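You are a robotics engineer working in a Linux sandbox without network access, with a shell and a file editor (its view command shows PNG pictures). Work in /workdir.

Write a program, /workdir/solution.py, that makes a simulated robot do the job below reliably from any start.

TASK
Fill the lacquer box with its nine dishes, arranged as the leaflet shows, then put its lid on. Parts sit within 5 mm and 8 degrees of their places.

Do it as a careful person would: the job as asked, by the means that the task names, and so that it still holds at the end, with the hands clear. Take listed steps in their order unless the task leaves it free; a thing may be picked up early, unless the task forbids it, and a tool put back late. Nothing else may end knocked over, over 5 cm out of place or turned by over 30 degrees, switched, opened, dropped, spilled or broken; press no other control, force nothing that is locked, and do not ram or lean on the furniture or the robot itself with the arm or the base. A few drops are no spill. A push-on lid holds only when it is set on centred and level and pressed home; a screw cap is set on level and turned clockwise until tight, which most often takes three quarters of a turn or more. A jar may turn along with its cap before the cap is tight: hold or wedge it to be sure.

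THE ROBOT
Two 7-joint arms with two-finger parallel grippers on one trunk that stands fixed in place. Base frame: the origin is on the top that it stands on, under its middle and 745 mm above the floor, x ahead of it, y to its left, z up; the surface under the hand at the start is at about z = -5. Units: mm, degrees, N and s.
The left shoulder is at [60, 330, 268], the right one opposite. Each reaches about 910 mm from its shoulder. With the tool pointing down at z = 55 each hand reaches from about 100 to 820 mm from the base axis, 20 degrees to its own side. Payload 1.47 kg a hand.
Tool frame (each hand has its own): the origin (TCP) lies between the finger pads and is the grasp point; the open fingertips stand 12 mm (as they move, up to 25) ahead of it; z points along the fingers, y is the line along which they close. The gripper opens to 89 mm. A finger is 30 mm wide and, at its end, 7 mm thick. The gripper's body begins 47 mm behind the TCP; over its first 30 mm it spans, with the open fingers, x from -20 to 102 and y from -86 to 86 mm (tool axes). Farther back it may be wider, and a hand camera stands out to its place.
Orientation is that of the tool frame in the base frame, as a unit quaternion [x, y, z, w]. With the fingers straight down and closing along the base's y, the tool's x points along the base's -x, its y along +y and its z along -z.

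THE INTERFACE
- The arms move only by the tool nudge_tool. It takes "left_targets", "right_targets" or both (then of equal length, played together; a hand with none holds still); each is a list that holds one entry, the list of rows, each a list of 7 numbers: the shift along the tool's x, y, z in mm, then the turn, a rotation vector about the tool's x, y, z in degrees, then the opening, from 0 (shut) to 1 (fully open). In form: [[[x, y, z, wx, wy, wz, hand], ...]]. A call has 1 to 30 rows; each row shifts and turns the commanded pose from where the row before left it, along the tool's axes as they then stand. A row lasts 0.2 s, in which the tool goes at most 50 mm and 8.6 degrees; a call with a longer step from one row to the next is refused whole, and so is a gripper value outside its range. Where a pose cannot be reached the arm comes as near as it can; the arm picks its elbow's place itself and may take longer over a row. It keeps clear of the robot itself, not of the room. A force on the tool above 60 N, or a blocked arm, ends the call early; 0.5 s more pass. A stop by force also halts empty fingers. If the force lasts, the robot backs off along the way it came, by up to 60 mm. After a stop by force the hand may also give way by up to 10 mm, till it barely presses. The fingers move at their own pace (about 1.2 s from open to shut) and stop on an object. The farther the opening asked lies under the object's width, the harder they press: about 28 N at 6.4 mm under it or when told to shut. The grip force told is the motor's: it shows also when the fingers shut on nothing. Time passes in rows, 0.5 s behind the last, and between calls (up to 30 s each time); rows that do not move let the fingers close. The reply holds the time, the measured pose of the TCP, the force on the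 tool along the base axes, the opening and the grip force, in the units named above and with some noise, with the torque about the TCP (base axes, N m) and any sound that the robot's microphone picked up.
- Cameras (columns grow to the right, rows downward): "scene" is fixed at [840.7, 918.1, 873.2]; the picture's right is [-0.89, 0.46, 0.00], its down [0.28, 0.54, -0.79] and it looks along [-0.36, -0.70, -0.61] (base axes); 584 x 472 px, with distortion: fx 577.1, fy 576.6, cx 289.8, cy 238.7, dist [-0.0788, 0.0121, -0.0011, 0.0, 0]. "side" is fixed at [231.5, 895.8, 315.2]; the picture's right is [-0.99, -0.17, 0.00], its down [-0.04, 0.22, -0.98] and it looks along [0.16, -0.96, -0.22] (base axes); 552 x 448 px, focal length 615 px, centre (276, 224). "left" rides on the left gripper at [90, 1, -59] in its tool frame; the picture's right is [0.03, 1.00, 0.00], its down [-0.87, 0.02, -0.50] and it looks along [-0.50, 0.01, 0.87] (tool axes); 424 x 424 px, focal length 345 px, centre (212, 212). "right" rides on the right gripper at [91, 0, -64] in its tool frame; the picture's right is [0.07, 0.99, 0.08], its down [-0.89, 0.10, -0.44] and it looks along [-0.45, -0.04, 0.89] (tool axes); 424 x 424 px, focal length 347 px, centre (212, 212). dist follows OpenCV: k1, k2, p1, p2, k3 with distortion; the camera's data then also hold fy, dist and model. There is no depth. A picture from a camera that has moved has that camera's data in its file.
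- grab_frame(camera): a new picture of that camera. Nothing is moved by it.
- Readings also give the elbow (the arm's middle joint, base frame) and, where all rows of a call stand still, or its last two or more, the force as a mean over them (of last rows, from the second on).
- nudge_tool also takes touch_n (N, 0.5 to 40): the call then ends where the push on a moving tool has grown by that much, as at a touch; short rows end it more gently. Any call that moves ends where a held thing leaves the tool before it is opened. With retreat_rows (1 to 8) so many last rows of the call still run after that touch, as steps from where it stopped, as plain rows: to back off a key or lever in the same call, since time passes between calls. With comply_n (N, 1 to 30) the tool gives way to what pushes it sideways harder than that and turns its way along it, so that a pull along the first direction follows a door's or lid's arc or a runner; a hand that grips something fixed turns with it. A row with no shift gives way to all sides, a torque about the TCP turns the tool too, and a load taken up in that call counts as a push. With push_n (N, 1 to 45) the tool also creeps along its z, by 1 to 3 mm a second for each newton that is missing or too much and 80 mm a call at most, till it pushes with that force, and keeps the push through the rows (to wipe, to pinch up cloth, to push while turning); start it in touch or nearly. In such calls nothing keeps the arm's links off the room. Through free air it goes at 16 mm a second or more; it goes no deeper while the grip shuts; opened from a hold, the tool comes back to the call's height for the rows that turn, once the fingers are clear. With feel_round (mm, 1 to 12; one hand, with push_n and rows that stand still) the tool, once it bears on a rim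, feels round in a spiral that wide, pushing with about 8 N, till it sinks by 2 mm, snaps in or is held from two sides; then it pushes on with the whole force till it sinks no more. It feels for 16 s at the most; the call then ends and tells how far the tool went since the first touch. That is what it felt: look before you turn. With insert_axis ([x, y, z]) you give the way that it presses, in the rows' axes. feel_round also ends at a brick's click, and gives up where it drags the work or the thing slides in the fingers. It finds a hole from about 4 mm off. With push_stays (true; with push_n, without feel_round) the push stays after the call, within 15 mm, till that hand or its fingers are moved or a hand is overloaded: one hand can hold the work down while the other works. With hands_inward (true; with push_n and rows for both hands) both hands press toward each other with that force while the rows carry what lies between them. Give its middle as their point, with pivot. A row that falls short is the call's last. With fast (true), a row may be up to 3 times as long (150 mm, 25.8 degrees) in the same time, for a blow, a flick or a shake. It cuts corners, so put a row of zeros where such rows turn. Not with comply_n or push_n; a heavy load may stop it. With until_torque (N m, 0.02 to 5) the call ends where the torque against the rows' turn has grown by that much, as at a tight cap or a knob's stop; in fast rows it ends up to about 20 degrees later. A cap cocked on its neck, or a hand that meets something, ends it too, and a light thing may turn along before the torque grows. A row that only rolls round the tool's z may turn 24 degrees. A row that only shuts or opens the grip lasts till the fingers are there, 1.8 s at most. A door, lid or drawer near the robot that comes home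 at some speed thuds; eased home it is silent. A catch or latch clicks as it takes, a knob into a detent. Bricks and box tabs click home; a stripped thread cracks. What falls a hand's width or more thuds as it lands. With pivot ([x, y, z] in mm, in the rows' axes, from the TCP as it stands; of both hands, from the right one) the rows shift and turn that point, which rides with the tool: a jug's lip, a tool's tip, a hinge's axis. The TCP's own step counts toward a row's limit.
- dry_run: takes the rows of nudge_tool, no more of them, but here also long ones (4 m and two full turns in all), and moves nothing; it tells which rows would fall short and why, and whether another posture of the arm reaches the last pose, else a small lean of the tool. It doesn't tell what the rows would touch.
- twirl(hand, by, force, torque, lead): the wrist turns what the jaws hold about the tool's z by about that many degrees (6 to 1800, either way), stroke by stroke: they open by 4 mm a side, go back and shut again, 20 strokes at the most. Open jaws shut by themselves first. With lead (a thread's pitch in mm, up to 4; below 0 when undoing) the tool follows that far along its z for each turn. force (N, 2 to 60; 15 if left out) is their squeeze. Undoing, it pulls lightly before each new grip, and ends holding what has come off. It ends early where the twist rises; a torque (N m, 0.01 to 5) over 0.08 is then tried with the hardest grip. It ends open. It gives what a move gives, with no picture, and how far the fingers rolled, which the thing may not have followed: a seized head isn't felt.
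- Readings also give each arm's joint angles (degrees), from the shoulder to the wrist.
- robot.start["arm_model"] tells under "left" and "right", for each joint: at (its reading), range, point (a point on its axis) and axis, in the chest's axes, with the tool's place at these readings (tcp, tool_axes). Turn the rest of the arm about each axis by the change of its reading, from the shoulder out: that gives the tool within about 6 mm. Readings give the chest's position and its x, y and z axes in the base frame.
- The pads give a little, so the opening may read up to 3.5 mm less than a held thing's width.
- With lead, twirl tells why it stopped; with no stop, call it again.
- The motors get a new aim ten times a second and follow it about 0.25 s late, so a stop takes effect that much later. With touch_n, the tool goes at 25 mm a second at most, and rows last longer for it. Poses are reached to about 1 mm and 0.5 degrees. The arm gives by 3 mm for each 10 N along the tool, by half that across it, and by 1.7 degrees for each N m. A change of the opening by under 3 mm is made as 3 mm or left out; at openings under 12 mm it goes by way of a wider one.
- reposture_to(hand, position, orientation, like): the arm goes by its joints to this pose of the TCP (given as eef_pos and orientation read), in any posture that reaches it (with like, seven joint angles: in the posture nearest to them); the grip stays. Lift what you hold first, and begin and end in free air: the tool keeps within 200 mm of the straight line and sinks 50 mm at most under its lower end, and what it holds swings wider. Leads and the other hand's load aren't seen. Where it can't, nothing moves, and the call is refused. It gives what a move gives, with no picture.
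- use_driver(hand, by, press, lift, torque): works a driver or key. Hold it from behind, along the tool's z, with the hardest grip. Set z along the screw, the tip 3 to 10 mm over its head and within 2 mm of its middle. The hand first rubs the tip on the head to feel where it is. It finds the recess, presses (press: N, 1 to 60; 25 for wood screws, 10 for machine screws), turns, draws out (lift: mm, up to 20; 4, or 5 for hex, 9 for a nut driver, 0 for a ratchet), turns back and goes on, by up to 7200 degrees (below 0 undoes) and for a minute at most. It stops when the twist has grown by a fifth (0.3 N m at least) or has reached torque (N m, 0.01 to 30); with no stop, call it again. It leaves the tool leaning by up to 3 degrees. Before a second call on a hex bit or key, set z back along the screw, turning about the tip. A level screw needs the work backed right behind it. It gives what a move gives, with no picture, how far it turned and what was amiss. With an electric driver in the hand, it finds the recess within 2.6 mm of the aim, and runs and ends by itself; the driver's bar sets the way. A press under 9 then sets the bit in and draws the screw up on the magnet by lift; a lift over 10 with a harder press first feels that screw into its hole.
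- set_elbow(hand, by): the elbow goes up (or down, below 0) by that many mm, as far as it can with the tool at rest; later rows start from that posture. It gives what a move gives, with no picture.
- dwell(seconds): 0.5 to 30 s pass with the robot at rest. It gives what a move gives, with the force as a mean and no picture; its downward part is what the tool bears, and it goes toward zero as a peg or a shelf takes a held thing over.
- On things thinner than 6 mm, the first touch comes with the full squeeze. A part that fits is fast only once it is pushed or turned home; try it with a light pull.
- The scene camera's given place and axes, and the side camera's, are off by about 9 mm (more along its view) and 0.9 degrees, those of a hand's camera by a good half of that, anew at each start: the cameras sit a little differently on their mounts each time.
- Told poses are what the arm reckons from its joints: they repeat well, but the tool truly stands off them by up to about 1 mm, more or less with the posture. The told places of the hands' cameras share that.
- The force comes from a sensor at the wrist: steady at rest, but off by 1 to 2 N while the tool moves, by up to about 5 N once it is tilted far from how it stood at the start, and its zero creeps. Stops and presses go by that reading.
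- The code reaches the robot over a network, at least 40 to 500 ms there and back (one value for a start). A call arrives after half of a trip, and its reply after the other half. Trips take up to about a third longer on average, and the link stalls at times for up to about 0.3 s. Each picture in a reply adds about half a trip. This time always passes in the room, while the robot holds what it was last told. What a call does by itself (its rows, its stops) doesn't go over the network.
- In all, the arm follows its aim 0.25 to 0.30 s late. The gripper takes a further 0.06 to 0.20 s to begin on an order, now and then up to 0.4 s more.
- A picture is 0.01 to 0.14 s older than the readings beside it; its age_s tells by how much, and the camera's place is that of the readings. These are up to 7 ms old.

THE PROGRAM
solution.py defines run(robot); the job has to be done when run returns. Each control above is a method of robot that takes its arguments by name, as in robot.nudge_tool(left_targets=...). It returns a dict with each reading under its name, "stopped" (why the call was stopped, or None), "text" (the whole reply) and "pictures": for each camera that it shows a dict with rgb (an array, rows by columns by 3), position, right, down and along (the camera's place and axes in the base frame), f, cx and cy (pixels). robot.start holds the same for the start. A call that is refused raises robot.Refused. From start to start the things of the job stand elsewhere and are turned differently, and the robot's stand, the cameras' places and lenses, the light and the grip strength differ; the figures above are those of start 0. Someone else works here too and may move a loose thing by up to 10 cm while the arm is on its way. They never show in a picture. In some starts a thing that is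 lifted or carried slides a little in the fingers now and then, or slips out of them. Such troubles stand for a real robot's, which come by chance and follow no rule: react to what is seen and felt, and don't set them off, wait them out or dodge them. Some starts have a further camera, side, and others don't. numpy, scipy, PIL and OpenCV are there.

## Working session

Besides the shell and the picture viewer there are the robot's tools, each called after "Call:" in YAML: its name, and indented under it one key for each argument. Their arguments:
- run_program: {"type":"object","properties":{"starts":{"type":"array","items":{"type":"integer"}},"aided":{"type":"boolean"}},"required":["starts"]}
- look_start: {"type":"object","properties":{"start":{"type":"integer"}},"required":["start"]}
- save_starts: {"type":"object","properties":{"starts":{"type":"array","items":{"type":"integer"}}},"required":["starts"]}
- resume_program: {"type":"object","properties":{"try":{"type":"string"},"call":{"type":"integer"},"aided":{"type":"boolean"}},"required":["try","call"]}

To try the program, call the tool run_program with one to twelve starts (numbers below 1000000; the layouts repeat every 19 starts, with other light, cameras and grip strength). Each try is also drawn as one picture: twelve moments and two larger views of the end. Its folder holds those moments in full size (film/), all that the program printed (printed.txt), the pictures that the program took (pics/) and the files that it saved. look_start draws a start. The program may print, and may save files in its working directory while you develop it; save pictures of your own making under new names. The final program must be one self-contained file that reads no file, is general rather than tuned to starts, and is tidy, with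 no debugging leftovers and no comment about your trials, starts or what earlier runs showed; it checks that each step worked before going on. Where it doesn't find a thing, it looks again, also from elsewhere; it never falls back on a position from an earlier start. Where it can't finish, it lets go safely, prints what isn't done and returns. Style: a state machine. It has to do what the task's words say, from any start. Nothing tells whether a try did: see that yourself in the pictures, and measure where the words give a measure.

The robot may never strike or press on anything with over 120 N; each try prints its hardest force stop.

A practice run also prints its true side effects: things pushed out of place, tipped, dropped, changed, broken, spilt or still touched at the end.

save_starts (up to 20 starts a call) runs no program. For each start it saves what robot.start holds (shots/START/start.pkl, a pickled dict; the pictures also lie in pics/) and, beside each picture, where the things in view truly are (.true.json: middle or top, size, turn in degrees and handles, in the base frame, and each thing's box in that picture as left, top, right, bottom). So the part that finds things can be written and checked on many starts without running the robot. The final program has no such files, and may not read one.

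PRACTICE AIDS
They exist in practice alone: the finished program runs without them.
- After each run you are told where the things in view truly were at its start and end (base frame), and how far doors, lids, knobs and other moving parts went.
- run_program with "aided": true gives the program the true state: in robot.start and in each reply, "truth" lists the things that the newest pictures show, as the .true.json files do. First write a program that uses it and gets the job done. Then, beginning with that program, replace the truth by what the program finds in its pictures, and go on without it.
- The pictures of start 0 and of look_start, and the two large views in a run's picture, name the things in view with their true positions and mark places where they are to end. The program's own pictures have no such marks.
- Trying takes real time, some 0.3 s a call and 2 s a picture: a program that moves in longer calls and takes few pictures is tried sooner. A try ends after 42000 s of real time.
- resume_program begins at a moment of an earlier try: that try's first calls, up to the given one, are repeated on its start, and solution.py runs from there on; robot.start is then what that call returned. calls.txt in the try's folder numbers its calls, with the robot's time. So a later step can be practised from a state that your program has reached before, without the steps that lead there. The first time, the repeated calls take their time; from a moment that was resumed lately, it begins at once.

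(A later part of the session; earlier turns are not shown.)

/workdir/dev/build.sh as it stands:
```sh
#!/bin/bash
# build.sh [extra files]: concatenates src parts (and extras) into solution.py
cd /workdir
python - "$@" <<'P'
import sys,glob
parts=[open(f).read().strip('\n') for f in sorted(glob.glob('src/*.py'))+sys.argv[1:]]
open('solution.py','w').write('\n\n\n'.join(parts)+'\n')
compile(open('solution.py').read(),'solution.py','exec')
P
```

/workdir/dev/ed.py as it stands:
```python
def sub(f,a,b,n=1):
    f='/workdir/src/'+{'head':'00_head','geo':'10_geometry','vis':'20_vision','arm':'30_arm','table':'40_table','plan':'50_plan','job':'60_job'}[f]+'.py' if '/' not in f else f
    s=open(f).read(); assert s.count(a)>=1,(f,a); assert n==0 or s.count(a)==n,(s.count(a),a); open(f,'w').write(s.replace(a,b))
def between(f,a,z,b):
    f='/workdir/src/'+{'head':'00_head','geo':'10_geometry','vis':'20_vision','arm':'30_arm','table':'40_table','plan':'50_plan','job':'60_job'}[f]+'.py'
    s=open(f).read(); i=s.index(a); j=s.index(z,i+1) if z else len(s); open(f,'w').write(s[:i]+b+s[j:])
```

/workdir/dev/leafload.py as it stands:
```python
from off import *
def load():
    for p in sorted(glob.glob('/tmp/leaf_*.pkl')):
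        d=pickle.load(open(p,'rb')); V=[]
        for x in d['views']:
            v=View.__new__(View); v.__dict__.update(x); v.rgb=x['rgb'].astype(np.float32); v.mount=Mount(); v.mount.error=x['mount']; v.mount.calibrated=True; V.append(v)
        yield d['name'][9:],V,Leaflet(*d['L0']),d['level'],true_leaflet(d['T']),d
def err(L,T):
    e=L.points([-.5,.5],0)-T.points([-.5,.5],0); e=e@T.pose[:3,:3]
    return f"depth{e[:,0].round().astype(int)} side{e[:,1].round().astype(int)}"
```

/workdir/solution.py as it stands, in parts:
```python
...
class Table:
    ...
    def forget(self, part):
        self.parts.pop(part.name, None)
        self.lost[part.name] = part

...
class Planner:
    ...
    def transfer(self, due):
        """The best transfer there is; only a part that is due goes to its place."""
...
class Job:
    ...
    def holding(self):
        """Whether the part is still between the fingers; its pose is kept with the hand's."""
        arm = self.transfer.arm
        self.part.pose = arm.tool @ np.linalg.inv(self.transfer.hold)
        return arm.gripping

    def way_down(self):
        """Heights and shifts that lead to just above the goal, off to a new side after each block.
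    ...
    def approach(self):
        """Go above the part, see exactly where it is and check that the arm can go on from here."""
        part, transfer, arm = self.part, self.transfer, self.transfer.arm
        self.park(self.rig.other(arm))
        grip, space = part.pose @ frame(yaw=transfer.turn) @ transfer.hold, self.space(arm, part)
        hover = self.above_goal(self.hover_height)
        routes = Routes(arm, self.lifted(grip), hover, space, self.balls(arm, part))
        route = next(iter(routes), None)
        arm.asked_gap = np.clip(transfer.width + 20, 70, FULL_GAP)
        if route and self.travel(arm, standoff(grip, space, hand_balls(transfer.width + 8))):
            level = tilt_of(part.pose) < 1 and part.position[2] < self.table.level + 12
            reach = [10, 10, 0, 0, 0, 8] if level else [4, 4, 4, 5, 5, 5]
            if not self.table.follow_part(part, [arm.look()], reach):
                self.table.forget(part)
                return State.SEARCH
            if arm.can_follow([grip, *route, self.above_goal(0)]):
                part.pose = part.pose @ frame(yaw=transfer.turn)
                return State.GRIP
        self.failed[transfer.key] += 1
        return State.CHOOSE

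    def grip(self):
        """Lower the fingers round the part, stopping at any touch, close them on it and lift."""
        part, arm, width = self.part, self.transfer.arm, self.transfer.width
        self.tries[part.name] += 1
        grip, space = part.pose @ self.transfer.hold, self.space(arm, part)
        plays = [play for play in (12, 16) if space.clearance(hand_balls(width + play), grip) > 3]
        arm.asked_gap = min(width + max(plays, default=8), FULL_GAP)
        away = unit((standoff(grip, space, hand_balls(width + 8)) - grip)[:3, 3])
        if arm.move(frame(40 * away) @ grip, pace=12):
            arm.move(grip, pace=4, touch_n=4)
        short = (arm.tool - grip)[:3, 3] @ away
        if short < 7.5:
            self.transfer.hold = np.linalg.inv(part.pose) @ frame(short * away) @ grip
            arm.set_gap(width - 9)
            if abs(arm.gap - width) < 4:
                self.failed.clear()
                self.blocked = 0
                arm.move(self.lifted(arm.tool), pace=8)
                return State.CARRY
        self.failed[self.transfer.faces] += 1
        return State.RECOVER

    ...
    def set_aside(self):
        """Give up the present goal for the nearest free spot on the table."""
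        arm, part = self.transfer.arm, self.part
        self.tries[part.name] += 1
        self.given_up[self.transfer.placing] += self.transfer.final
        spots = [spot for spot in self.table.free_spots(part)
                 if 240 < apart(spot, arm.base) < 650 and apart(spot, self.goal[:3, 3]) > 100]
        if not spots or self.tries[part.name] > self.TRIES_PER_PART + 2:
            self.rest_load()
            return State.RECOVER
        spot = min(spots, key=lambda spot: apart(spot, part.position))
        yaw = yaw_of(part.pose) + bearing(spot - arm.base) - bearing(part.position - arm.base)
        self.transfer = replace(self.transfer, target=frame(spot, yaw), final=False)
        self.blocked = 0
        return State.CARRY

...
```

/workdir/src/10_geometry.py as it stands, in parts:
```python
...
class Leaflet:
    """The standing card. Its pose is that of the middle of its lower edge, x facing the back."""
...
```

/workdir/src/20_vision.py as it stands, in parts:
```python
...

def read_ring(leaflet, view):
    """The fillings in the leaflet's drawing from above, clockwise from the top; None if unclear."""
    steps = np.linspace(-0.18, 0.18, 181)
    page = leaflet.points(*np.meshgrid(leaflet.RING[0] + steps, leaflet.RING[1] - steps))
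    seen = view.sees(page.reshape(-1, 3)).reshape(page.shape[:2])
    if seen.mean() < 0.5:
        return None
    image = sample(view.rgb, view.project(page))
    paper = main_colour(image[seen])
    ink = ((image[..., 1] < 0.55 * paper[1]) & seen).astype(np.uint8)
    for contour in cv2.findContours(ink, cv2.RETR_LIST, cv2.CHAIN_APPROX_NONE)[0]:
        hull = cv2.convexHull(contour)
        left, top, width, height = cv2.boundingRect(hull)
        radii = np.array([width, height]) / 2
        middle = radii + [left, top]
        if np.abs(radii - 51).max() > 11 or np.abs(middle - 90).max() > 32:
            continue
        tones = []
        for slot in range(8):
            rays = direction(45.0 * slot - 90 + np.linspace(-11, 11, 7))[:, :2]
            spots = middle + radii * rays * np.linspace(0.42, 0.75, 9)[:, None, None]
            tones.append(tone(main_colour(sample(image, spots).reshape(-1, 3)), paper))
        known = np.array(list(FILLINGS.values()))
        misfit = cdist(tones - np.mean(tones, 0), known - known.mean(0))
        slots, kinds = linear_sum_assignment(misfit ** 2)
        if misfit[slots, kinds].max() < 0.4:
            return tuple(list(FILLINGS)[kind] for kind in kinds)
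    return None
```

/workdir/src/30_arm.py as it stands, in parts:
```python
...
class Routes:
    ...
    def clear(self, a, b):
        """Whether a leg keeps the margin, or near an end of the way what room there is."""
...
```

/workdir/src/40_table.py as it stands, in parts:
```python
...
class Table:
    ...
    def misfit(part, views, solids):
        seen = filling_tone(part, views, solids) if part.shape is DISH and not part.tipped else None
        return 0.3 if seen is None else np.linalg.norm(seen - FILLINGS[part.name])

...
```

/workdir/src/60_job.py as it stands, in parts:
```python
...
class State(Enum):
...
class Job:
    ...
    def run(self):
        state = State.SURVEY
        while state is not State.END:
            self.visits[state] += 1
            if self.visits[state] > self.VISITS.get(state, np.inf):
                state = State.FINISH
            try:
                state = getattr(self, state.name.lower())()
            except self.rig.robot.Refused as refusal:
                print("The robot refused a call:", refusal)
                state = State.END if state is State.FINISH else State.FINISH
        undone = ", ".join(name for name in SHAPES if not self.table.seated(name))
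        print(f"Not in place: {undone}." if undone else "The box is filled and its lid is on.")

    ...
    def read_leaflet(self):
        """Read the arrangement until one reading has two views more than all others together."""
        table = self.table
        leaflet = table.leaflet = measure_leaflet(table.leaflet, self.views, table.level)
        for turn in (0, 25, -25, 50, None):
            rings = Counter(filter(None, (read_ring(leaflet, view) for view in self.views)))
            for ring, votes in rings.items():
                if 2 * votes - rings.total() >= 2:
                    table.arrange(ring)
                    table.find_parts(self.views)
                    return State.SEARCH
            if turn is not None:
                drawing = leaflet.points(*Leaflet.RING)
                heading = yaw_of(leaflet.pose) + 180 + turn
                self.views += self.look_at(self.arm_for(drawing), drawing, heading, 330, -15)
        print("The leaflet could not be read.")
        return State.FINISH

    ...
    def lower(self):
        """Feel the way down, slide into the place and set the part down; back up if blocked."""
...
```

```bash
cd /workdir/dev; cat > e1.py <<'E'
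from ed import *
sub('vis','np.abs(radii - 51).max() > 11','np.abs(radii - 56).max() > 11')
sub('job','''        print("The leaflet could not be read.")
''','''        if self.visits[State.READ_LEAFLET] < 2:
            return State.SURVEY
        print("The leaflet could not be read.")
''')
sub('job','''                state = State.FINISH
            try:''','''                print(f"The step {state.name.lower()} was repeated without success.")
                state = State.FINISH
            try:''')
E
python e1.py; cat > t.py <<'E'
from leafload import *
import off
src=open('/workdir/src/20_vision.py').read(); src=src[src.index('def read_ring'):]
src=src.replace("        if misfit[slots, kinds].max()","        M.append(misfit[slots,kinds].max())\n        if misfit[slots, kinds].max()")
off.M=M=[]; exec(src,off.__dict__)
R=Counter()
for n,V,L0,level,T,d in load():
    L=Leaflet(*pickle.load(open(f'/tmp/L_{n}.pkl','rb'))); M.clear()
    r=Counter(filter(None,(off.read_ring(L,v) for v in V))); R+=r
    print(f"{n}:{r.total()} {min(M):.2f}-{max(M):.2f}",end='; ')
print(list(R.values()))
E
OMP_NUM_THREADS=1 python t.py
```

```text
21:4 0.26-0.42; 41:5 0.23-0.28; 45:3 0.27-0.34; 46:5 0.26-0.30; 47:3 0.24-0.24; 48:3 0.22-0.24; 49:2 0.26-0.28; 50:2 0.25-0.51; 52:3 0.22-0.30; 53:6 0.22-0.30; 57:3 0.22-0.24; 58:3 0.19-0.27; 62:3 0.21-0.30; 63:2 0.26-0.27; 65:5 0.23-0.27; 66:2 0.24-0.27; 67:3 0.24-0.28; 69:3 0.24-0.34; 71:3 0.25-0.30; 73:3 0.24-0.26; 68:3 0.23-0.23; 72:7 0.23-0.34; 74:3 0.23-0.25; 75:4 0.21-0.32; 84:6 0.23-0.29; 76:3 0.21-0.25; 89:3 0.22-0.40; 78:5 0.25-0.33; 80:3 0.24-0.28; 1018:2 0.21-0.22; [105]
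```

```bash
cd /workdir/dev; cat > e1.py <<'E'
from ed import *
sub('job','''        return arm.gripping

''','''        if not arm.gripping:
            print(f"The {self.part.name} has slipped from the fingers.")
        return arm.gripping

''')
sub('job','''                self.table.forget(part)
                return State.SEARCH
''','''                print(f"The {part.name} is not where it was last seen.")
                self.table.forget(part)
                return State.SEARCH
''')
sub('job','''        self.failed[self.transfer.faces] += 1
''','''        print(f"The grip on the {part.name} failed.")
        self.failed[self.transfer.faces] += 1
''')
sub('job','''        self.given_up[self.transfer.placing] += self.transfer.final
''','''        self.given_up[self.transfer.placing] += self.transfer.final
        print(f"The {part.name} did not reach its goal and is set aside.")
''')
E
python e1.py; cd ..; dev/build.sh; awk 'length>100' solution.py; wc -l solution.py; grep -c "_out\|truth" solution.py
```

```text
2009 solution.py
4
```

Call:
run_program:
  starts: [1018,2006,2007,2008,2009,2010,2011,2012,2013,2014,2015,2016]

```text
start 1018: the program ran to its end; ended at 614 s after 347 calls; force stops 0; side effects: none; picture: runs/029_start1018/film.png
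truly, at the start (base frame, mm): lacquer box base middle [346.0, -111.0, 6.0], turned -139.0 degrees; jujube dish middle [375.0, 322.0, 12.0], turned 160.0 degrees; rice puff dish middle [595.0, -319.0, 12.0], turned -156.0 degrees; ginkgo nut dish middle [199.0, -404.0, 12.0], turned -34.0 degrees; dried apricot dish middle [153.0, 109.0, 12.0], turned 19.0 degrees; black sesame sweet dish middle [585.0, -223.0, 12.0], turned -146.0 degrees; pine pollen sweet dish middle [146.0, 194.0, 12.0], turned 66.0 degrees; berry sweet dish middle [540.0, 45.0, 12.0], turned -111.0 degrees; walnut dish middle [430.0, -319.0, 12.0], turned 150.0 degrees; pine nut cup middle [463.0, -489.0, 20.0], turned 16.0 degrees; lacquer box lid middle [574.0, 314.0, 37.0], turned 64.0 degrees; lacquer box leaflet middle [742.0, -168.0, 127.0], turned -78.0 degrees
truly, at the end (base frame, mm): lacquer box base middle [346.0, -110.0, 6.0], turned -140.0 degrees; jujube dish middle [283.0, -106.0, 20.0], turned 176.0 degrees; rice puff dish middle [299.0, -152.0, 20.0], turned -139.0 degrees; ginkgo nut dish middle [343.0, -172.0, 20.0], turned -95.0 degrees; dried apricot dish middle [387.0, -158.0, 20.0], turned -50.0 degrees; black sesame sweet dish middle [409.0, -114.0, 20.0], turned -5.0 degrees; pine pollen sweet dish middle [394.0, -70.0, 20.0], turned 40.0 degrees; berry sweet dish middle [352.0, -48.0, 20.0], turned 85.0 degrees; walnut dish middle [306.0, -62.0, 20.0], turned 131.0 degrees; pine nut cup middle [347.0, -111.0, 28.0], turned 86.0 degrees; lacquer box lid middle [347.0, -110.0, 44.0], turned -5.0 degrees
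The box is filled and its lid is on.

start 2006: the program ran to its end; ended at 749 s after 370 calls; force stops 0; side effects: none; picture: runs/029_start2006/film.png
truly, at the start (base frame, mm): lacquer box base middle [346.0, -111.0, 6.0], turned -139.0 degrees; jujube dish middle [375.0, 322.0, 12.0], turned 160.0 degrees; rice puff dish middle [595.0, -319.0, 12.0], turned -156.0 degrees; ginkgo nut dish middle [199.0, -404.0, 12.0], turned -34.0 degrees; dried apricot dish middle [153.0, 109.0, 12.0], turned 19.0 degrees; black sesame sweet dish middle [585.0, -223.0, 12.0], turned -146.0 degrees; pine pollen sweet dish middle [146.0, 194.0, 12.0], turned 66.0 degrees; berry sweet dish middle [540.0, 45.0, 12.0], turned -111.0 degrees; walnut dish middle [430.0, -319.0, 12.0], turned 150.0 degrees; pine nut cup middle [463.0, -489.0, 20.0], turned 16.0 degrees; lacquer box lid middle [574.0, 314.0, 37.0], turned 64.0 degrees; lacquer box leaflet middle [742.0, -168.0, 127.0], turned -78.0 degrees
truly, at the end (base frame, mm): lacquer box base middle [346.0, -110.0, 6.0], turned -139.0 degrees; jujube dish middle [285.0, -106.0, 20.0], turned 176.0 degrees; rice puff dish middle [298.0, -151.0, 20.0], turned -139.0 degrees; ginkgo nut dish middle [342.0, -173.0, 20.0], turned -95.0 degrees; dried apricot dish middle [388.0, -158.0, 20.0], turned -49.0 degrees; black sesame sweet dish middle [409.0, -114.0, 20.0], turned -4.0 degrees; pine pollen sweet dish middle [394.0, -70.0, 20.0], turned 41.0 degrees; berry sweet dish middle [352.0, -48.0, 20.0], turned 86.0 degrees; walnut dish middle [307.0, -62.0, 20.0], turned 131.0 degrees; pine nut cup middle [347.0, -111.0, 28.0], turned 87.0 degrees; lacquer box lid middle [347.0, -111.0, 44.0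], turned -4.0 degrees
The grip on the pollen dish failed.
The sesame dish has slipped from the fingers.
The ginkgo dish has slipped from the fingers.
The jujube dish has slipped from the fingers.
The box is filled and its lid is on.

start 2007: the program ran to its end; ended at 635 s after 326 calls; force stops 0; side effects: none; picture: runs/029_start2007/film.png
truly, at the start (base frame, mm): lacquer box base middle [469.0, -79.0, 3.0], turned -171.0 degrees; jujube dish middle [190.0, 130.0, 8.0], turned 169.0 degrees; rice puff dish middle [573.0, -475.0, 8.0], turned -161.0 degrees; ginkgo nut dish middle [224.0, -31.0, 8.0], turned 148.0 degrees; dried apricot dish middle [625.0, -283.0, 8.0], turned -162.0 degrees; black sesame sweet dish middle [533.0, 124.0, 8.0], turned 115.0 degrees; pine pollen sweet dish middle [259.0, -362.0, 8.0], turned -126.0 degrees; berry sweet dish middle [400.0, -422.0, 8.0], turned 31.0 degrees; walnut dish middle [233.0, -140.0, 8.0], turned 170.0 degrees; pine nut cup middle [506.0, -305.0, 16.0], turned 30.0 degrees; lacquer box lid middle [514.0, 292.0, 33.0], turned -120.0 degrees; lacquer box leaflet middle [733.0, -48.0, 117.0], turned -75.0 degrees
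truly, at the end (base frame, mm): lacquer box base middle [469.0, -80.0, 3.0], turned -171.0 degrees; jujube dish middle [412.0, -89.0, 16.0], turned -171.0 degrees; rice puff dish middle [435.0, -130.0, 16.0], turned -126.0 degrees; ginkgo nut dish middle [480.0, -139.0, 16.0], turned -81.0 degrees; dried apricot dish middle [519.0, -114.0, 16.0], turned -36.0 degrees; black sesame sweet dish middle [528.0, -69.0, 16.0], turned 10.0 degrees; pine pollen sweet dish middle [504.0, -31.0, 16.0], turned 54.0 degrees; berry sweet dish middle [460.0, -20.0, 16.0], turned 99.0 degrees; walnut dish middle [420.0, -44.0, 16.0], turned 144.0 degrees; pine nut cup middle [470.0, -80.0, 24.0], turned 54.0 degrees; lacquer box lid middle [469.0, -80.0, 40.0], turned -171.0 degrees
The box is filled and its lid is on.

start 2008: the program ran to its end; ended at 555 s after 310 calls; force stops 0; side effects: none; picture: runs/029_start2008/film.png
truly, at the start (base frame, mm): lacquer box base middle [402.0, -23.0, 7.0], turned -92.0 degrees; jujube dish middle [518.0, -303.0, 12.0], turned 76.0 degrees; rice puff dish middle [179.0, 80.0, 12.0], turned -158.0 degrees; ginkgo nut dish middle [312.0, -422.0, 12.0], turned -55.0 degrees; dried apricot dish middle [405.0, -312.0, 12.0], turned 2.0 degrees; black sesame sweet dish middle [558.0, 146.0, 12.0], turned -161.0 degrees; pine pollen sweet dish middle [450.0, -201.0, 12.0], turned -102.0 degrees; berry sweet dish middle [207.0, -114.0, 12.0], turned 175.0 degrees; walnut dish middle [428.0, 131.0, 12.0], turned 14.0 degrees; pine nut cup middle [293.0, -221.0, 20.0], turned 15.0 degrees; lacquer box lid middle [506.0, 326.0, 37.0], turned 28.0 degrees; lacquer box leaflet middle [709.0, -26.0, 123.0], turned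 -91.0 degrees
truly, at the end (base frame, mm): lacquer box base middle [402.0, -21.0, 7.0], turned -92.0 degrees; jujube dish middle [343.0, -19.0, 20.0], turned 178.0 degrees; rice puff dish middle [358.0, -63.0, 20.0], turned -137.0 degrees; ginkgo nut dish middle [399.0, -82.0, 20.0], turned -91.0 degrees; dried apricot dish middle [444.0, -65.0, 20.0], turned -47.0 degrees; black sesame sweet dish middle [463.0, -21.0, 20.0], turned -2.0 degrees; pine pollen sweet dish middle [446.0, 22.0, 20.0], turned 43.0 degrees; berry sweet dish middle [404.0, 40.0, 20.0], turned 88.0 degrees; walnut dish middle [359.0, 23.0, 20.0], turned 133.0 degrees; pine nut cup middle [402.0, -20.0, 28.0], turned 43.0 degrees; lacquer box lid middle [402.0, -22.0, 44.0], turned -2.0 degrees
The apricot dish has slipped from the fingers.
The box is filled and its lid is on.

start 2009: the program ran to its end; ended at 673 s after 335 calls; force stops 0; side effects: none; picture: runs/029_start2009/film.png
truly, at the start (base frame, mm): lacquer box base middle [270.0, -25.0, 10.0], turned -102.0 degrees; jujube dish middle [350.0, -230.0, 16.0], turned -109.0 degrees; rice puff dish middle [518.0, 83.0, 16.0], turned 116.0 degrees; ginkgo nut dish middle [442.0, -190.0, 16.0], turned 55.0 degrees; dried apricot dish middle [467.0, 213.0, 16.0], turned 179.0 degrees; black sesame sweet dish middle [217.0, 215.0, 16.0], turned 143.0 degrees; pine pollen sweet dish middle [503.0, -69.0, 16.0], turned 88.0 degrees; berry sweet dish middle [403.0, 132.0, 16.0], turned -82.0 degrees; walnut dish middle [292.0, -398.0, 16.0], turned -22.0 degrees; pine nut cup middle [225.0, -207.0, 24.0], turned -64.0 degrees; lacquer box lid middle [692.0, 295.0, 42.0], turned -24.0 degrees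; lacquer box leaflet middle [680.0, -93.0, 135.0], turned -100.0 degrees
truly, at the end (base frame, mm): lacquer box base middle [270.0, -24.0, 10.0], turned -102.0 degrees; jujube dish middle [208.0, -11.0, 24.0], turned 167.0 degrees; rice puff dish middle [216.0, -59.0, 24.0], turned -147.0 degrees; ginkgo nut dish middle [257.0, -87.0, 24.0], turned -103.0 degrees; dried apricot dish middle [306.0, -78.0, 24.0], turned -57.0 degrees; black sesame sweet dish middle [333.0, -38.0, 24.0], turned -13.0 degrees; pine pollen sweet dish middle [324.0, 11.0, 24.0], turned 33.0 degrees; berry sweet dish middle [285.0, 38.0, 24.0], turned 78.0 degrees; walnut dish middle [236.0, 30.0, 24.0], turned 123.0 degrees; pine nut cup middle [270.0, -25.0, 32.0], turned -148.0 degrees; lacquer box lid middle [270.0, -25.0, 49.0], turned -57.0 degrees
The grip on the walnut dish failed.
The box is filled and its lid is on.

start 2010: the program ran to its end; ended at 775 s after 364 calls; force stops 0; side effects: none; picture: runs/029_start2010/film.png
truly, at the start (base frame, mm): lacquer box base middle [317.0, 121.0, 4.0], turned -142.0 degrees; jujube dish middle [489.0, 442.0, 10.0], turned -52.0 degrees; rice puff dish middle [390.0, -50.0, 10.0], turned -33.0 degrees; ginkgo nut dish middle [133.0, 87.0, 10.0], turned 19.0 degrees; dried apricot dish middle [223.0, -35.0, 10.0], turned 128.0 degrees; black sesame sweet dish middle [166.0, -177.0, 10.0], turned 104.0 degrees; pine pollen sweet dish middle [488.0, 196.0, 10.0], turned -137.0 degrees; berry sweet dish middle [418.0, 316.0, 10.0], turned -142.0 degrees; walnut dish middle [539.0, 298.0, 10.0], turned -135.0 degrees; pine nut cup middle [78.0, 158.0, 18.0], turned 87.0 degrees; lacquer box lid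 middle [725.0, 183.0, 36.0], turned 41.0 degrees; lacquer box leaflet middle [428.0, -235.0, 122.0], turned -140.0 degrees
truly, at the end (base frame, mm): lacquer box base middle [317.0, 119.0, 4.0], turned -142.0 degrees; jujube dish middle [278.0, 170.0, 19.0], turned 128.0 degrees; rice puff dish middle [253.0, 125.0, 19.0], turned 173.0 degrees; ginkgo nut dish middle [267.0, 78.0, 19.0], turned -142.0 degrees; dried apricot dish middle [311.0, 55.0, 19.0], turned -97.0 degrees; black sesame sweet dish middle [357.0, 69.0, 19.0], turned -52.0 degrees; pine pollen sweet dish middle [381.0, 112.0, 19.0], turned -7.0 degrees; berry sweet dish middle [368.0, 159.0, 19.0], turned 38.0 degrees; walnut dish middle [325.0, 183.0, 19.0], turned 83.0 degrees; pine nut cup middle [318.0, 121.0, 27.0], turned 83.0 degrees; lacquer box lid middle [318.0, 118.0, 43.0], turned -7.0 degrees; lacquer box leaflet middle [428.0, -235.0, 122.0], turned -140.0 degrees; shed crock middle [50.0, -566.0, 72.0], turned -139.0 degrees
The pollen dish has slipped from the fingers.
The grip on the ginkgo dish failed.
The berry dish has slipped from the fingers.
The box is filled and its lid is on.

start 2011: the program ran to its end; ended at 600 s after 335 calls; force stops 0; side effects: none; picture: runs/029_start2011/film.png
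truly, at the start (base frame, mm): lacquer box base middle [400.0, -18.0, 1.0], turned 23.0 degrees; jujube dish middle [289.0, -241.0, 6.0], turned -72.0 degrees; rice puff dish middle [234.0, -358.0, 6.0], turned 95.0 degrees; ginkgo nut dish middle [207.0, -21.0, 6.0], turned -88.0 degrees; dried apricot dish middle [196.0, 136.0, 6.0], turned 114.0 degrees; black sesame sweet dish middle [292.0, 366.0, 6.0], turned -82.0 degrees; pine pollen sweet dish middle [387.0, -351.0, 6.0], turned 20.0 degrees; berry sweet dish middle [398.0, -214.0, 6.0], turned 12.0 degrees; walnut dish middle [147.0, -127.0, 6.0], turned 107.0 degrees; pine nut cup middle [222.0, 252.0, 13.0], turned 145.0 degrees; lacquer box lid middle [504.0, 373.0, 29.0], turned -8.0 degrees; lacquer box leaflet middle [660.0, -127.0, 117.0], turned -97.0 degrees; shed crock middle [701.0, -519.0, 64.0], turned -81.0 degrees
truly, at the end (base frame, mm): lacquer box base middle [404.0, -16.0, 1.0], turned 23.0 degrees; jujube dish middle [354.0, 5.0, 13.0], turned 158.0 degrees; rice puff dish middle [351.0, -37.0, 13.0], turned -157.0 degrees; ginkgo nut dish middle [384.0, -68.0, 13.0], turned -112.0 degrees; dried apricot dish middle [426.0, -69.0, 13.0], turned -67.0 degrees; black sesame sweet dish middle [457.0, -38.0, 13.0], turned -22.0 degrees; pine pollen sweet dish middle [457.0, 5.0, 13.0], turned 23.0 degrees; berry sweet dish middle [427.0, 35.0, 13.0], turned 68.0 degrees; walnut dish middle [383.0, 37.0, 13.0], turned 113.0 degrees; pine nut cup middle [405.0, -16.0, 20.0], turned 112.0 degrees; lacquer box lid middle [405.0, -16.0, 35.0], turned -67.0 degrees
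The grip on the pine nut cup failed.
The box is filled and its lid is on.

start 2012: the program ran to its end; ended at 731 s after 342 calls; force stops 0; side effects: none; picture: runs/029_start2012/film.png
truly, at the start (base frame, mm): lacquer box base middle [464.0, 84.0, 2.0], turned 49.0 degrees; jujube dish middle [128.0, -38.0, 8.0], turned 131.0 degrees; rice puff dish middle [245.0, 158.0, 8.0], turned 64.0 degrees; ginkgo nut dish middle [493.0, -81.0, 8.0], turned -38.0 degrees; dried apricot dish middle [279.0, 63.0, 8.0], turned -106.0 degrees; black sesame sweet dish middle [258.0, -140.0, 8.0], turned -86.0 degrees; pine pollen sweet dish middle [364.0, 305.0, 8.0], turned 16.0 degrees; berry sweet dish middle [260.0, 338.0, 8.0], turned -170.0 degrees; walnut dish middle [384.0, -181.0, 8.0], turned 145.0 degrees; pine nut cup middle [375.0, 516.0, 15.0], turned 152.0 degrees; lacquer box lid middle [614.0, 484.0, 32.0], turned -133.0 degrees; lacquer box leaflet middle [702.0, 39.0, 127.0], turned -101.0 degrees; shed crock middle [594.0, -417.0, 72.0], turned -103.0 degrees
truly, at the end (base frame, mm): lacquer box base middle [463.0, 85.0, 2.0], turned 48.0 degrees; rice puff dish middle [424.0, 39.0, 16.0], turned -132.0 degrees; ginkgo nut dish middle [468.0, 25.0, 16.0], turned -87.0 degrees; dried apricot dish middle [509.0, 45.0, 16.0], turned -42.0 degrees; black sesame sweet dish middle [523.0, 90.0, 16.0], turned 3.0 degrees; pine pollen sweet dish middle [503.0, 130.0, 16.0], turned 48.0 degrees; berry sweet dish middle [461.0, 145.0, 16.0], turned 93.0 degrees; walnut dish middle [419.0, 126.0, 16.0], turned 138.0 degrees; pine nut cup middle [464.0, 84.0, 23.0], turned 94.0 degrees; lacquer box lid middle [464.0, 84.0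, 39.0], turned -177.0 degrees
The grip on the ginkgo dish failed.
The box is filled and its lid is on.

start 2013: the program ran to its end; ended at 652 s after 314 calls; force stops 0; side effects: none; picture: runs/029_start2013/film.png
truly, at the start (base frame, mm): lacquer box base middle [431.0, -124.0, 10.0], turned 107.0 degrees; jujube dish middle [430.0, -284.0, 15.0], turned -109.0 degrees; rice puff dish middle [197.0, -450.0, 15.0], turned 8.0 degrees; ginkgo nut dish middle [505.0, 38.0, 15.0], turned -20.0 degrees; dried apricot dish middle [406.0, -437.0, 15.0], turned -143.0 degrees; black sesame sweet dish middle [368.0, 159.0, 15.0], turned -170.0 degrees; pine pollen sweet dish middle [513.0, -272.0, 15.0], turned -35.0 degrees; berry sweet dish middle [175.0, 163.0, 15.0], turned -173.0 degrees; walnut dish middle [299.0, 312.0, 15.0], turned 136.0 degrees; pine nut cup middle [216.0, 32.0, 22.0], turned 144.0 degrees; lacquer box lid middle [481.0, 362.0, 39.0], turned 59.0 degrees; lacquer box leaflet middle [680.0, -43.0, 124.0], turned -89.0 degrees
truly, at the end (base frame, mm): lacquer box base middle [430.0, -124.0, 10.0], turned 107.0 degrees; jujube dish middle [376.0, -141.0, 23.0], turned -163.0 degrees; rice puff dish middle [402.0, -176.0, 23.0], turned -118.0 degrees; ginkgo nut dish middle [446.0, -180.0, 23.0], turned -73.0 degrees; dried apricot dish middle [482.0, -151.0, 23.0], turned -28.0 degrees; black sesame sweet dish middle [485.0, -106.0, 23.0], turned 17.0 degrees; pine pollen sweet dish middle [457.0, -73.0, 23.0], turned 62.0 degrees; berry sweet dish middle [414.0, -69.0, 23.0], turned 107.0 degrees; walnut dish middle [378.0, -97.0, 23.0], turned 152.0 degrees; pine nut cup middle [430.0, -125.0, 30.0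], turned 107.0 degrees; lacquer box lid middle [429.0, -126.0, 45.0], turned -28.0 degrees
The box is filled and its lid is on.

start 2014: the program ran to its end; ended at 719 s after 353 calls; force stops 0; side effects: none; picture: runs/029_start2014/film.png
truly, at the start (base frame, mm): lacquer box base middle [337.0, -26.0, 5.0], turned 89.0 degrees; jujube dish middle [424.0, -316.0, 11.0], turned -143.0 degrees; rice puff dish middle [287.0, 300.0, 11.0], turned 54.0 degrees; ginkgo nut dish middle [268.0, -454.0, 11.0], turned 146.0 degrees; dried apricot dish middle [533.0, 83.0, 11.0], turned -8.0 degrees; black sesame sweet dish middle [385.0, -445.0, 11.0], turned 151.0 degrees; pine pollen sweet dish middle [377.0, 123.0, 11.0], turned 71.0 degrees; berry sweet dish middle [144.0, 171.0, 11.0], turned -34.0 degrees; walnut dish middle [197.0, -267.0, 11.0], turned -73.0 degrees; pine nut cup middle [478.0, -182.0, 18.0], turned -113.0 degrees; lacquer box lid middle [546.0, 302.0, 34.0], turned -16.0 degrees; lacquer box leaflet middle [721.0, -132.0, 118.0], turned -98.0 degrees
truly, at the end (base frame, mm): lacquer box base middle [335.0, -25.0, 5.0], turned 88.0 degrees; jujube dish middle [279.0, -22.0, 18.0], turned 178.0 degrees; rice puff dish middle [292.0, -66.0, 18.0], turned -137.0 degrees; ginkgo nut dish middle [335.0, -84.0, 18.0], turned -92.0 degrees; dried apricot dish middle [376.0, -67.0, 18.0], turned -47.0 degrees; black sesame sweet dish middle [394.0, -25.0, 18.0], turned -2.0 degrees; pine pollen sweet dish middle [378.0, 15.0, 18.0], turned 43.0 degrees; berry sweet dish middle [338.0, 34.0, 18.0], turned 88.0 degrees; walnut dish middle [295.0, 19.0, 18.0], turned 133.0 degrees; pine nut cup middle [336.0,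 -25.0, 26.0], turned -92.0 degrees; lacquer box lid middle [335.0, -26.0, 41.0], turned -47.0 degrees
The box is filled and its lid is on.

start 2015: the program ran to its end; ended at 654 s after 385 calls; force stops 0; side effects: none; picture: runs/029_start2015/film.png
truly, at the start (base frame, mm): lacquer box base middle [412.0, 49.0, 2.0], turned -106.0 degrees; jujube dish middle [356.0, 567.0, 7.0], turned 159.0 degrees; rice puff dish middle [385.0, -204.0, 7.0], turned 1.0 degrees; ginkgo nut dish middle [278.0, 205.0, 7.0], turned 142.0 degrees; dried apricot dish middle [320.0, -127.0, 7.0], turned 16.0 degrees; black sesame sweet dish middle [280.0, 397.0, 7.0], turned -177.0 degrees; pine pollen sweet dish middle [200.0, -220.0, 7.0], turned 40.0 degrees; berry sweet dish middle [230.0, 97.0, 7.0], turned 68.0 degrees; walnut dish middle [201.0, 513.0, 7.0], turned -27.0 degrees; pine nut cup middle [120.0, -37.0, 15.0], turned 152.0 degrees; lacquer box lid middle [669.0, 461.0, 32.0], turned 141.0 degrees; lacquer box leaflet middle [642.0, -19.0, 122.0], turned -109.0 degrees
truly, at the end (base frame, mm): lacquer box base middle [414.0, 45.0, 2.0], turned -106.0 degrees; jujube dish middle [357.0, 62.0, 15.0], turned 164.0 degrees; rice puff dish middle [360.0, 16.0, 15.0], turned -151.0 degrees; ginkgo nut dish middle [396.0, -12.0, 15.0], turned -106.0 degrees; dried apricot dish middle [443.0, -8.0, 15.0], turned -61.0 degrees; black sesame sweet dish middle [472.0, 28.0, 15.0], turned -16.0 degrees; pine pollen sweet dish middle [468.0, 74.0, 15.0], turned 29.0 degrees; berry sweet dish middle [431.0, 104.0, 15.0], turned 74.0 degrees; walnut dish middle [385.0, 99.0, 15.0], turned 119.0 degrees; pine nut cup middle [413.0, 45.0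, 23.0], turned 164.0 degrees; lacquer box lid middle [414.0, 45.0, 39.0], turned 74.0 degrees
The grip on the rice dish failed.
The box is filled and its lid is on.

start 2016: the program ran to its end; ended at 742 s after 422 calls; force stops 0; side effects: none; picture: runs/029_start2016/film.png
truly, at the start (base frame, mm): lacquer box base middle [312.0, 219.0, 4.0], turned 102.0 degrees; jujube dish middle [245.0, 62.0, 9.0], turned 70.0 degrees; rice puff dish middle [205.0, -149.0, 9.0], turned 100.0 degrees; ginkgo nut dish middle [307.0, -38.0, 9.0], turned -97.0 degrees; dried apricot dish middle [120.0, 66.0, 9.0], turned 33.0 degrees; black sesame sweet dish middle [-13.0, 483.0, 9.0], turned -111.0 degrees; pine pollen sweet dish middle [114.0, 210.0, 9.0], turned -129.0 degrees; berry sweet dish middle [308.0, -154.0, 9.0], turned 74.0 degrees; walnut dish middle [187.0, 392.0, 9.0], turned -71.0 degrees; pine nut cup middle [346.0, 449.0, 17.0], turned -6.0 degrees; lacquer box lid middle [221.0, 681.0, 33.0], turned 39.0 degrees; lacquer box leaflet middle [536.0, 265.0, 136.0], turned -83.0 degrees
truly, at the end (base frame, mm): lacquer box base middle [310.0, 218.0, 4.0], turned 103.0 degrees; jujube dish middle [255.0, 206.0, 17.0], turned -168.0 degrees; rice puff dish middle [279.0, 168.0, 17.0], turned -122.0 degrees; ginkgo nut dish middle [324.0, 161.0, 17.0], turned -77.0 degrees; dried apricot dish middle [361.0, 187.0, 17.0], turned -32.0 degrees; black sesame sweet dish middle [368.0, 232.0, 17.0], turned 12.0 degrees; pine pollen sweet dish middle [342.0, 268.0, 17.0], turned 58.0 degrees; berry sweet dish middle [298.0, 275.0, 17.0], turned 103.0 degrees; walnut dish middle [261.0, 250.0, 17.0], turned 148.0 degrees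; pine nut cup middle [310.0, 217.0, 24.0], turned -123.0 degrees; lacquer box lid middle [311.0, 218.0, 40.0], turned -78.0 degrees
The box is filled and its lid is on.
```

```bash
cd /workdir; cmp solution.py runs/029_start2016/solution.py && echo same; grep -n "_out\|truth" solution.py; wc -l solution.py; ls runs/029_start2012/pics | tail -20; cat runs/029_start2012/printed.txt
```

```text
same
606:def find_outlines(shape, sizes, views, solids, chart, level, count):
1256:        boxes = find_outlines(BOX, sizes, views, self.leaflet.solids(), chart, self.level, 4)
1270:            guesses = find_outlines(BOX, [self.box.size], views, in_the_way, chart, self.level, 3)
1308:        for guess in find_outlines(shape, [self.box.size], views, solids, chart, self.level, count):
2009 solution.py
315_right.json
315_right.png
322_right.json
322_right.png
331_right.json
331_right.png
338_left.json
338_left.png
348_left.json
348_left.png
356_left.json
356_left.png
360_left.json
360_left.png
368_left.json
368_left.png
375_right.json
375_right.png
388_left.json
388_left.png
The grip on the ginkgo dish failed.
The box is filled and its lid is on.
```

```bash
cd /workdir; ls runs/029_start2012/pics | grep png | tail -24; tail -90 runs/029_start2012/calls.txt | cut -c1-160; ls runs/029_start2012 runs/029_start2012/film
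```

```text
221_left.png
229_left.png
231_left.png
241_left.png
249_left.png
258_right.png
266_right.png
274_right.png
276_right.png
286_right.png
295_right.png
298_right.png
305_right.png
313_right.png
315_right.png
322_right.png
331_right.png
338_left.png
348_left.png
356_left.png
360_left.png
368_left.png
375_right.png
388_left.png
253 544.4 s nudge_tool
254 544.8 s grab_frame
255 545.4 s dry_run
256 547.2 s nudge_tool
257 550.3 s nudge_tool
258 552.5 s nudge_tool
259 553.9 s nudge_tool
260 556.4 s nudge_tool
261 556.9 s grab_frame
262 559.7 s nudge_tool
263 560.9 s nudge_tool
264 562.8 s nudge_tool
265 564.5 s nudge_tool
266 566.3 s nudge_tool
267 570.1 s nudge_tool
268 570.6 s grab_frame
269 574.6 s nudge_tool
270 575.0 s grab_frame
271 575.7 s dry_run
272 577.2 s nudge_tool
273 580.3 s nudge_tool
274 582.5 s nudge_tool
275 583.9 s nudge_tool
276 587.1 s nudge_tool
277 587.5 s grab_frame
278 590.0 s nudge_tool
279 593.3 s nudge_tool
280 594.9 s nudge_tool
281 596.7 s nudge_tool
282 598.5 s nudge_tool
283 600.3 s nudge_tool
284 603.3 s nudge_tool
285 603.7 s grab_frame
286 607.7 s nudge_tool
287 611.7 s nudge_tool
288 614.6 s nudge_tool
289 617.2 s reposture_to
290 621.3 s nudge_tool
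291 623.1 s reposture_to
292 623.5 s grab_frame
293 624.2 s dry_run
294 625.8 s nudge_tool
295 628.7 s nudge_tool
296 630.9 s nudge_tool
297 632.3 s nudge_tool
298 635.3 s nudge_tool
299 638.3 s nudge_tool
300 640.1 s reposture_to
301 640.5 s grab_frame
302 642.9 s nudge_tool
303 646.3 s nudge_tool
304 647.5 s nudge_tool
305 649.3 s nudge_tool
306 651.2 s nudge_tool
307 652.9 s nudge_tool
308 655.7 s nudge_tool
309 656.1 s grab_frame
310 660.4 s nudge_tool
311 663.1 s nudge_tool
312 663.5 s grab_frame
313 664.2 s dry_run
314 665.7 s nudge_tool
315 668.7 s nudge_tool
316 670.9 s nudge_tool
317 672.2 s nudge_tool
318 675.2 s nudge_tool
319 678.0 s nudge_tool
320 678.4 s grab_frame
321 681.9 s nudge_tool
322 683.5 s reposture_to
323 686.6 s nudge_tool
324 688.3 s reposture_to
325 691.2 s nudge_tool
326 692.7 s reposture_to
327 693.1 s grab_frame
328 695.5 s nudge_tool
329 699.9 s nudge_tool
330 701.0 s nudge_tool
331 703.2 s nudge_tool
332 705.2 s nudge_tool
333 706.9 s nudge_tool
334 710.9 s nudge_tool
335 712.6 s reposture_to
336 716.6 s nudge_tool
337 718.4 s reposture_to
338 721.6 s nudge_tool
339 722.0 s grab_frame
340 725.6 s nudge_tool
341 729.0 s nudge_tool
342 731.1 s reposture_to
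runs/029_start2012:
calls.txt
film
film.png
pics
printed.txt
solution.py

runs/029_start2012/film:
00_0s.png
01_24s.png
02_59s.png
03_82s.png
04_112s.png
05_175s.png
06_219s.png
07_311s.png
08_387s.png
09_482s.png
10_663s.png
11_731s.png
```

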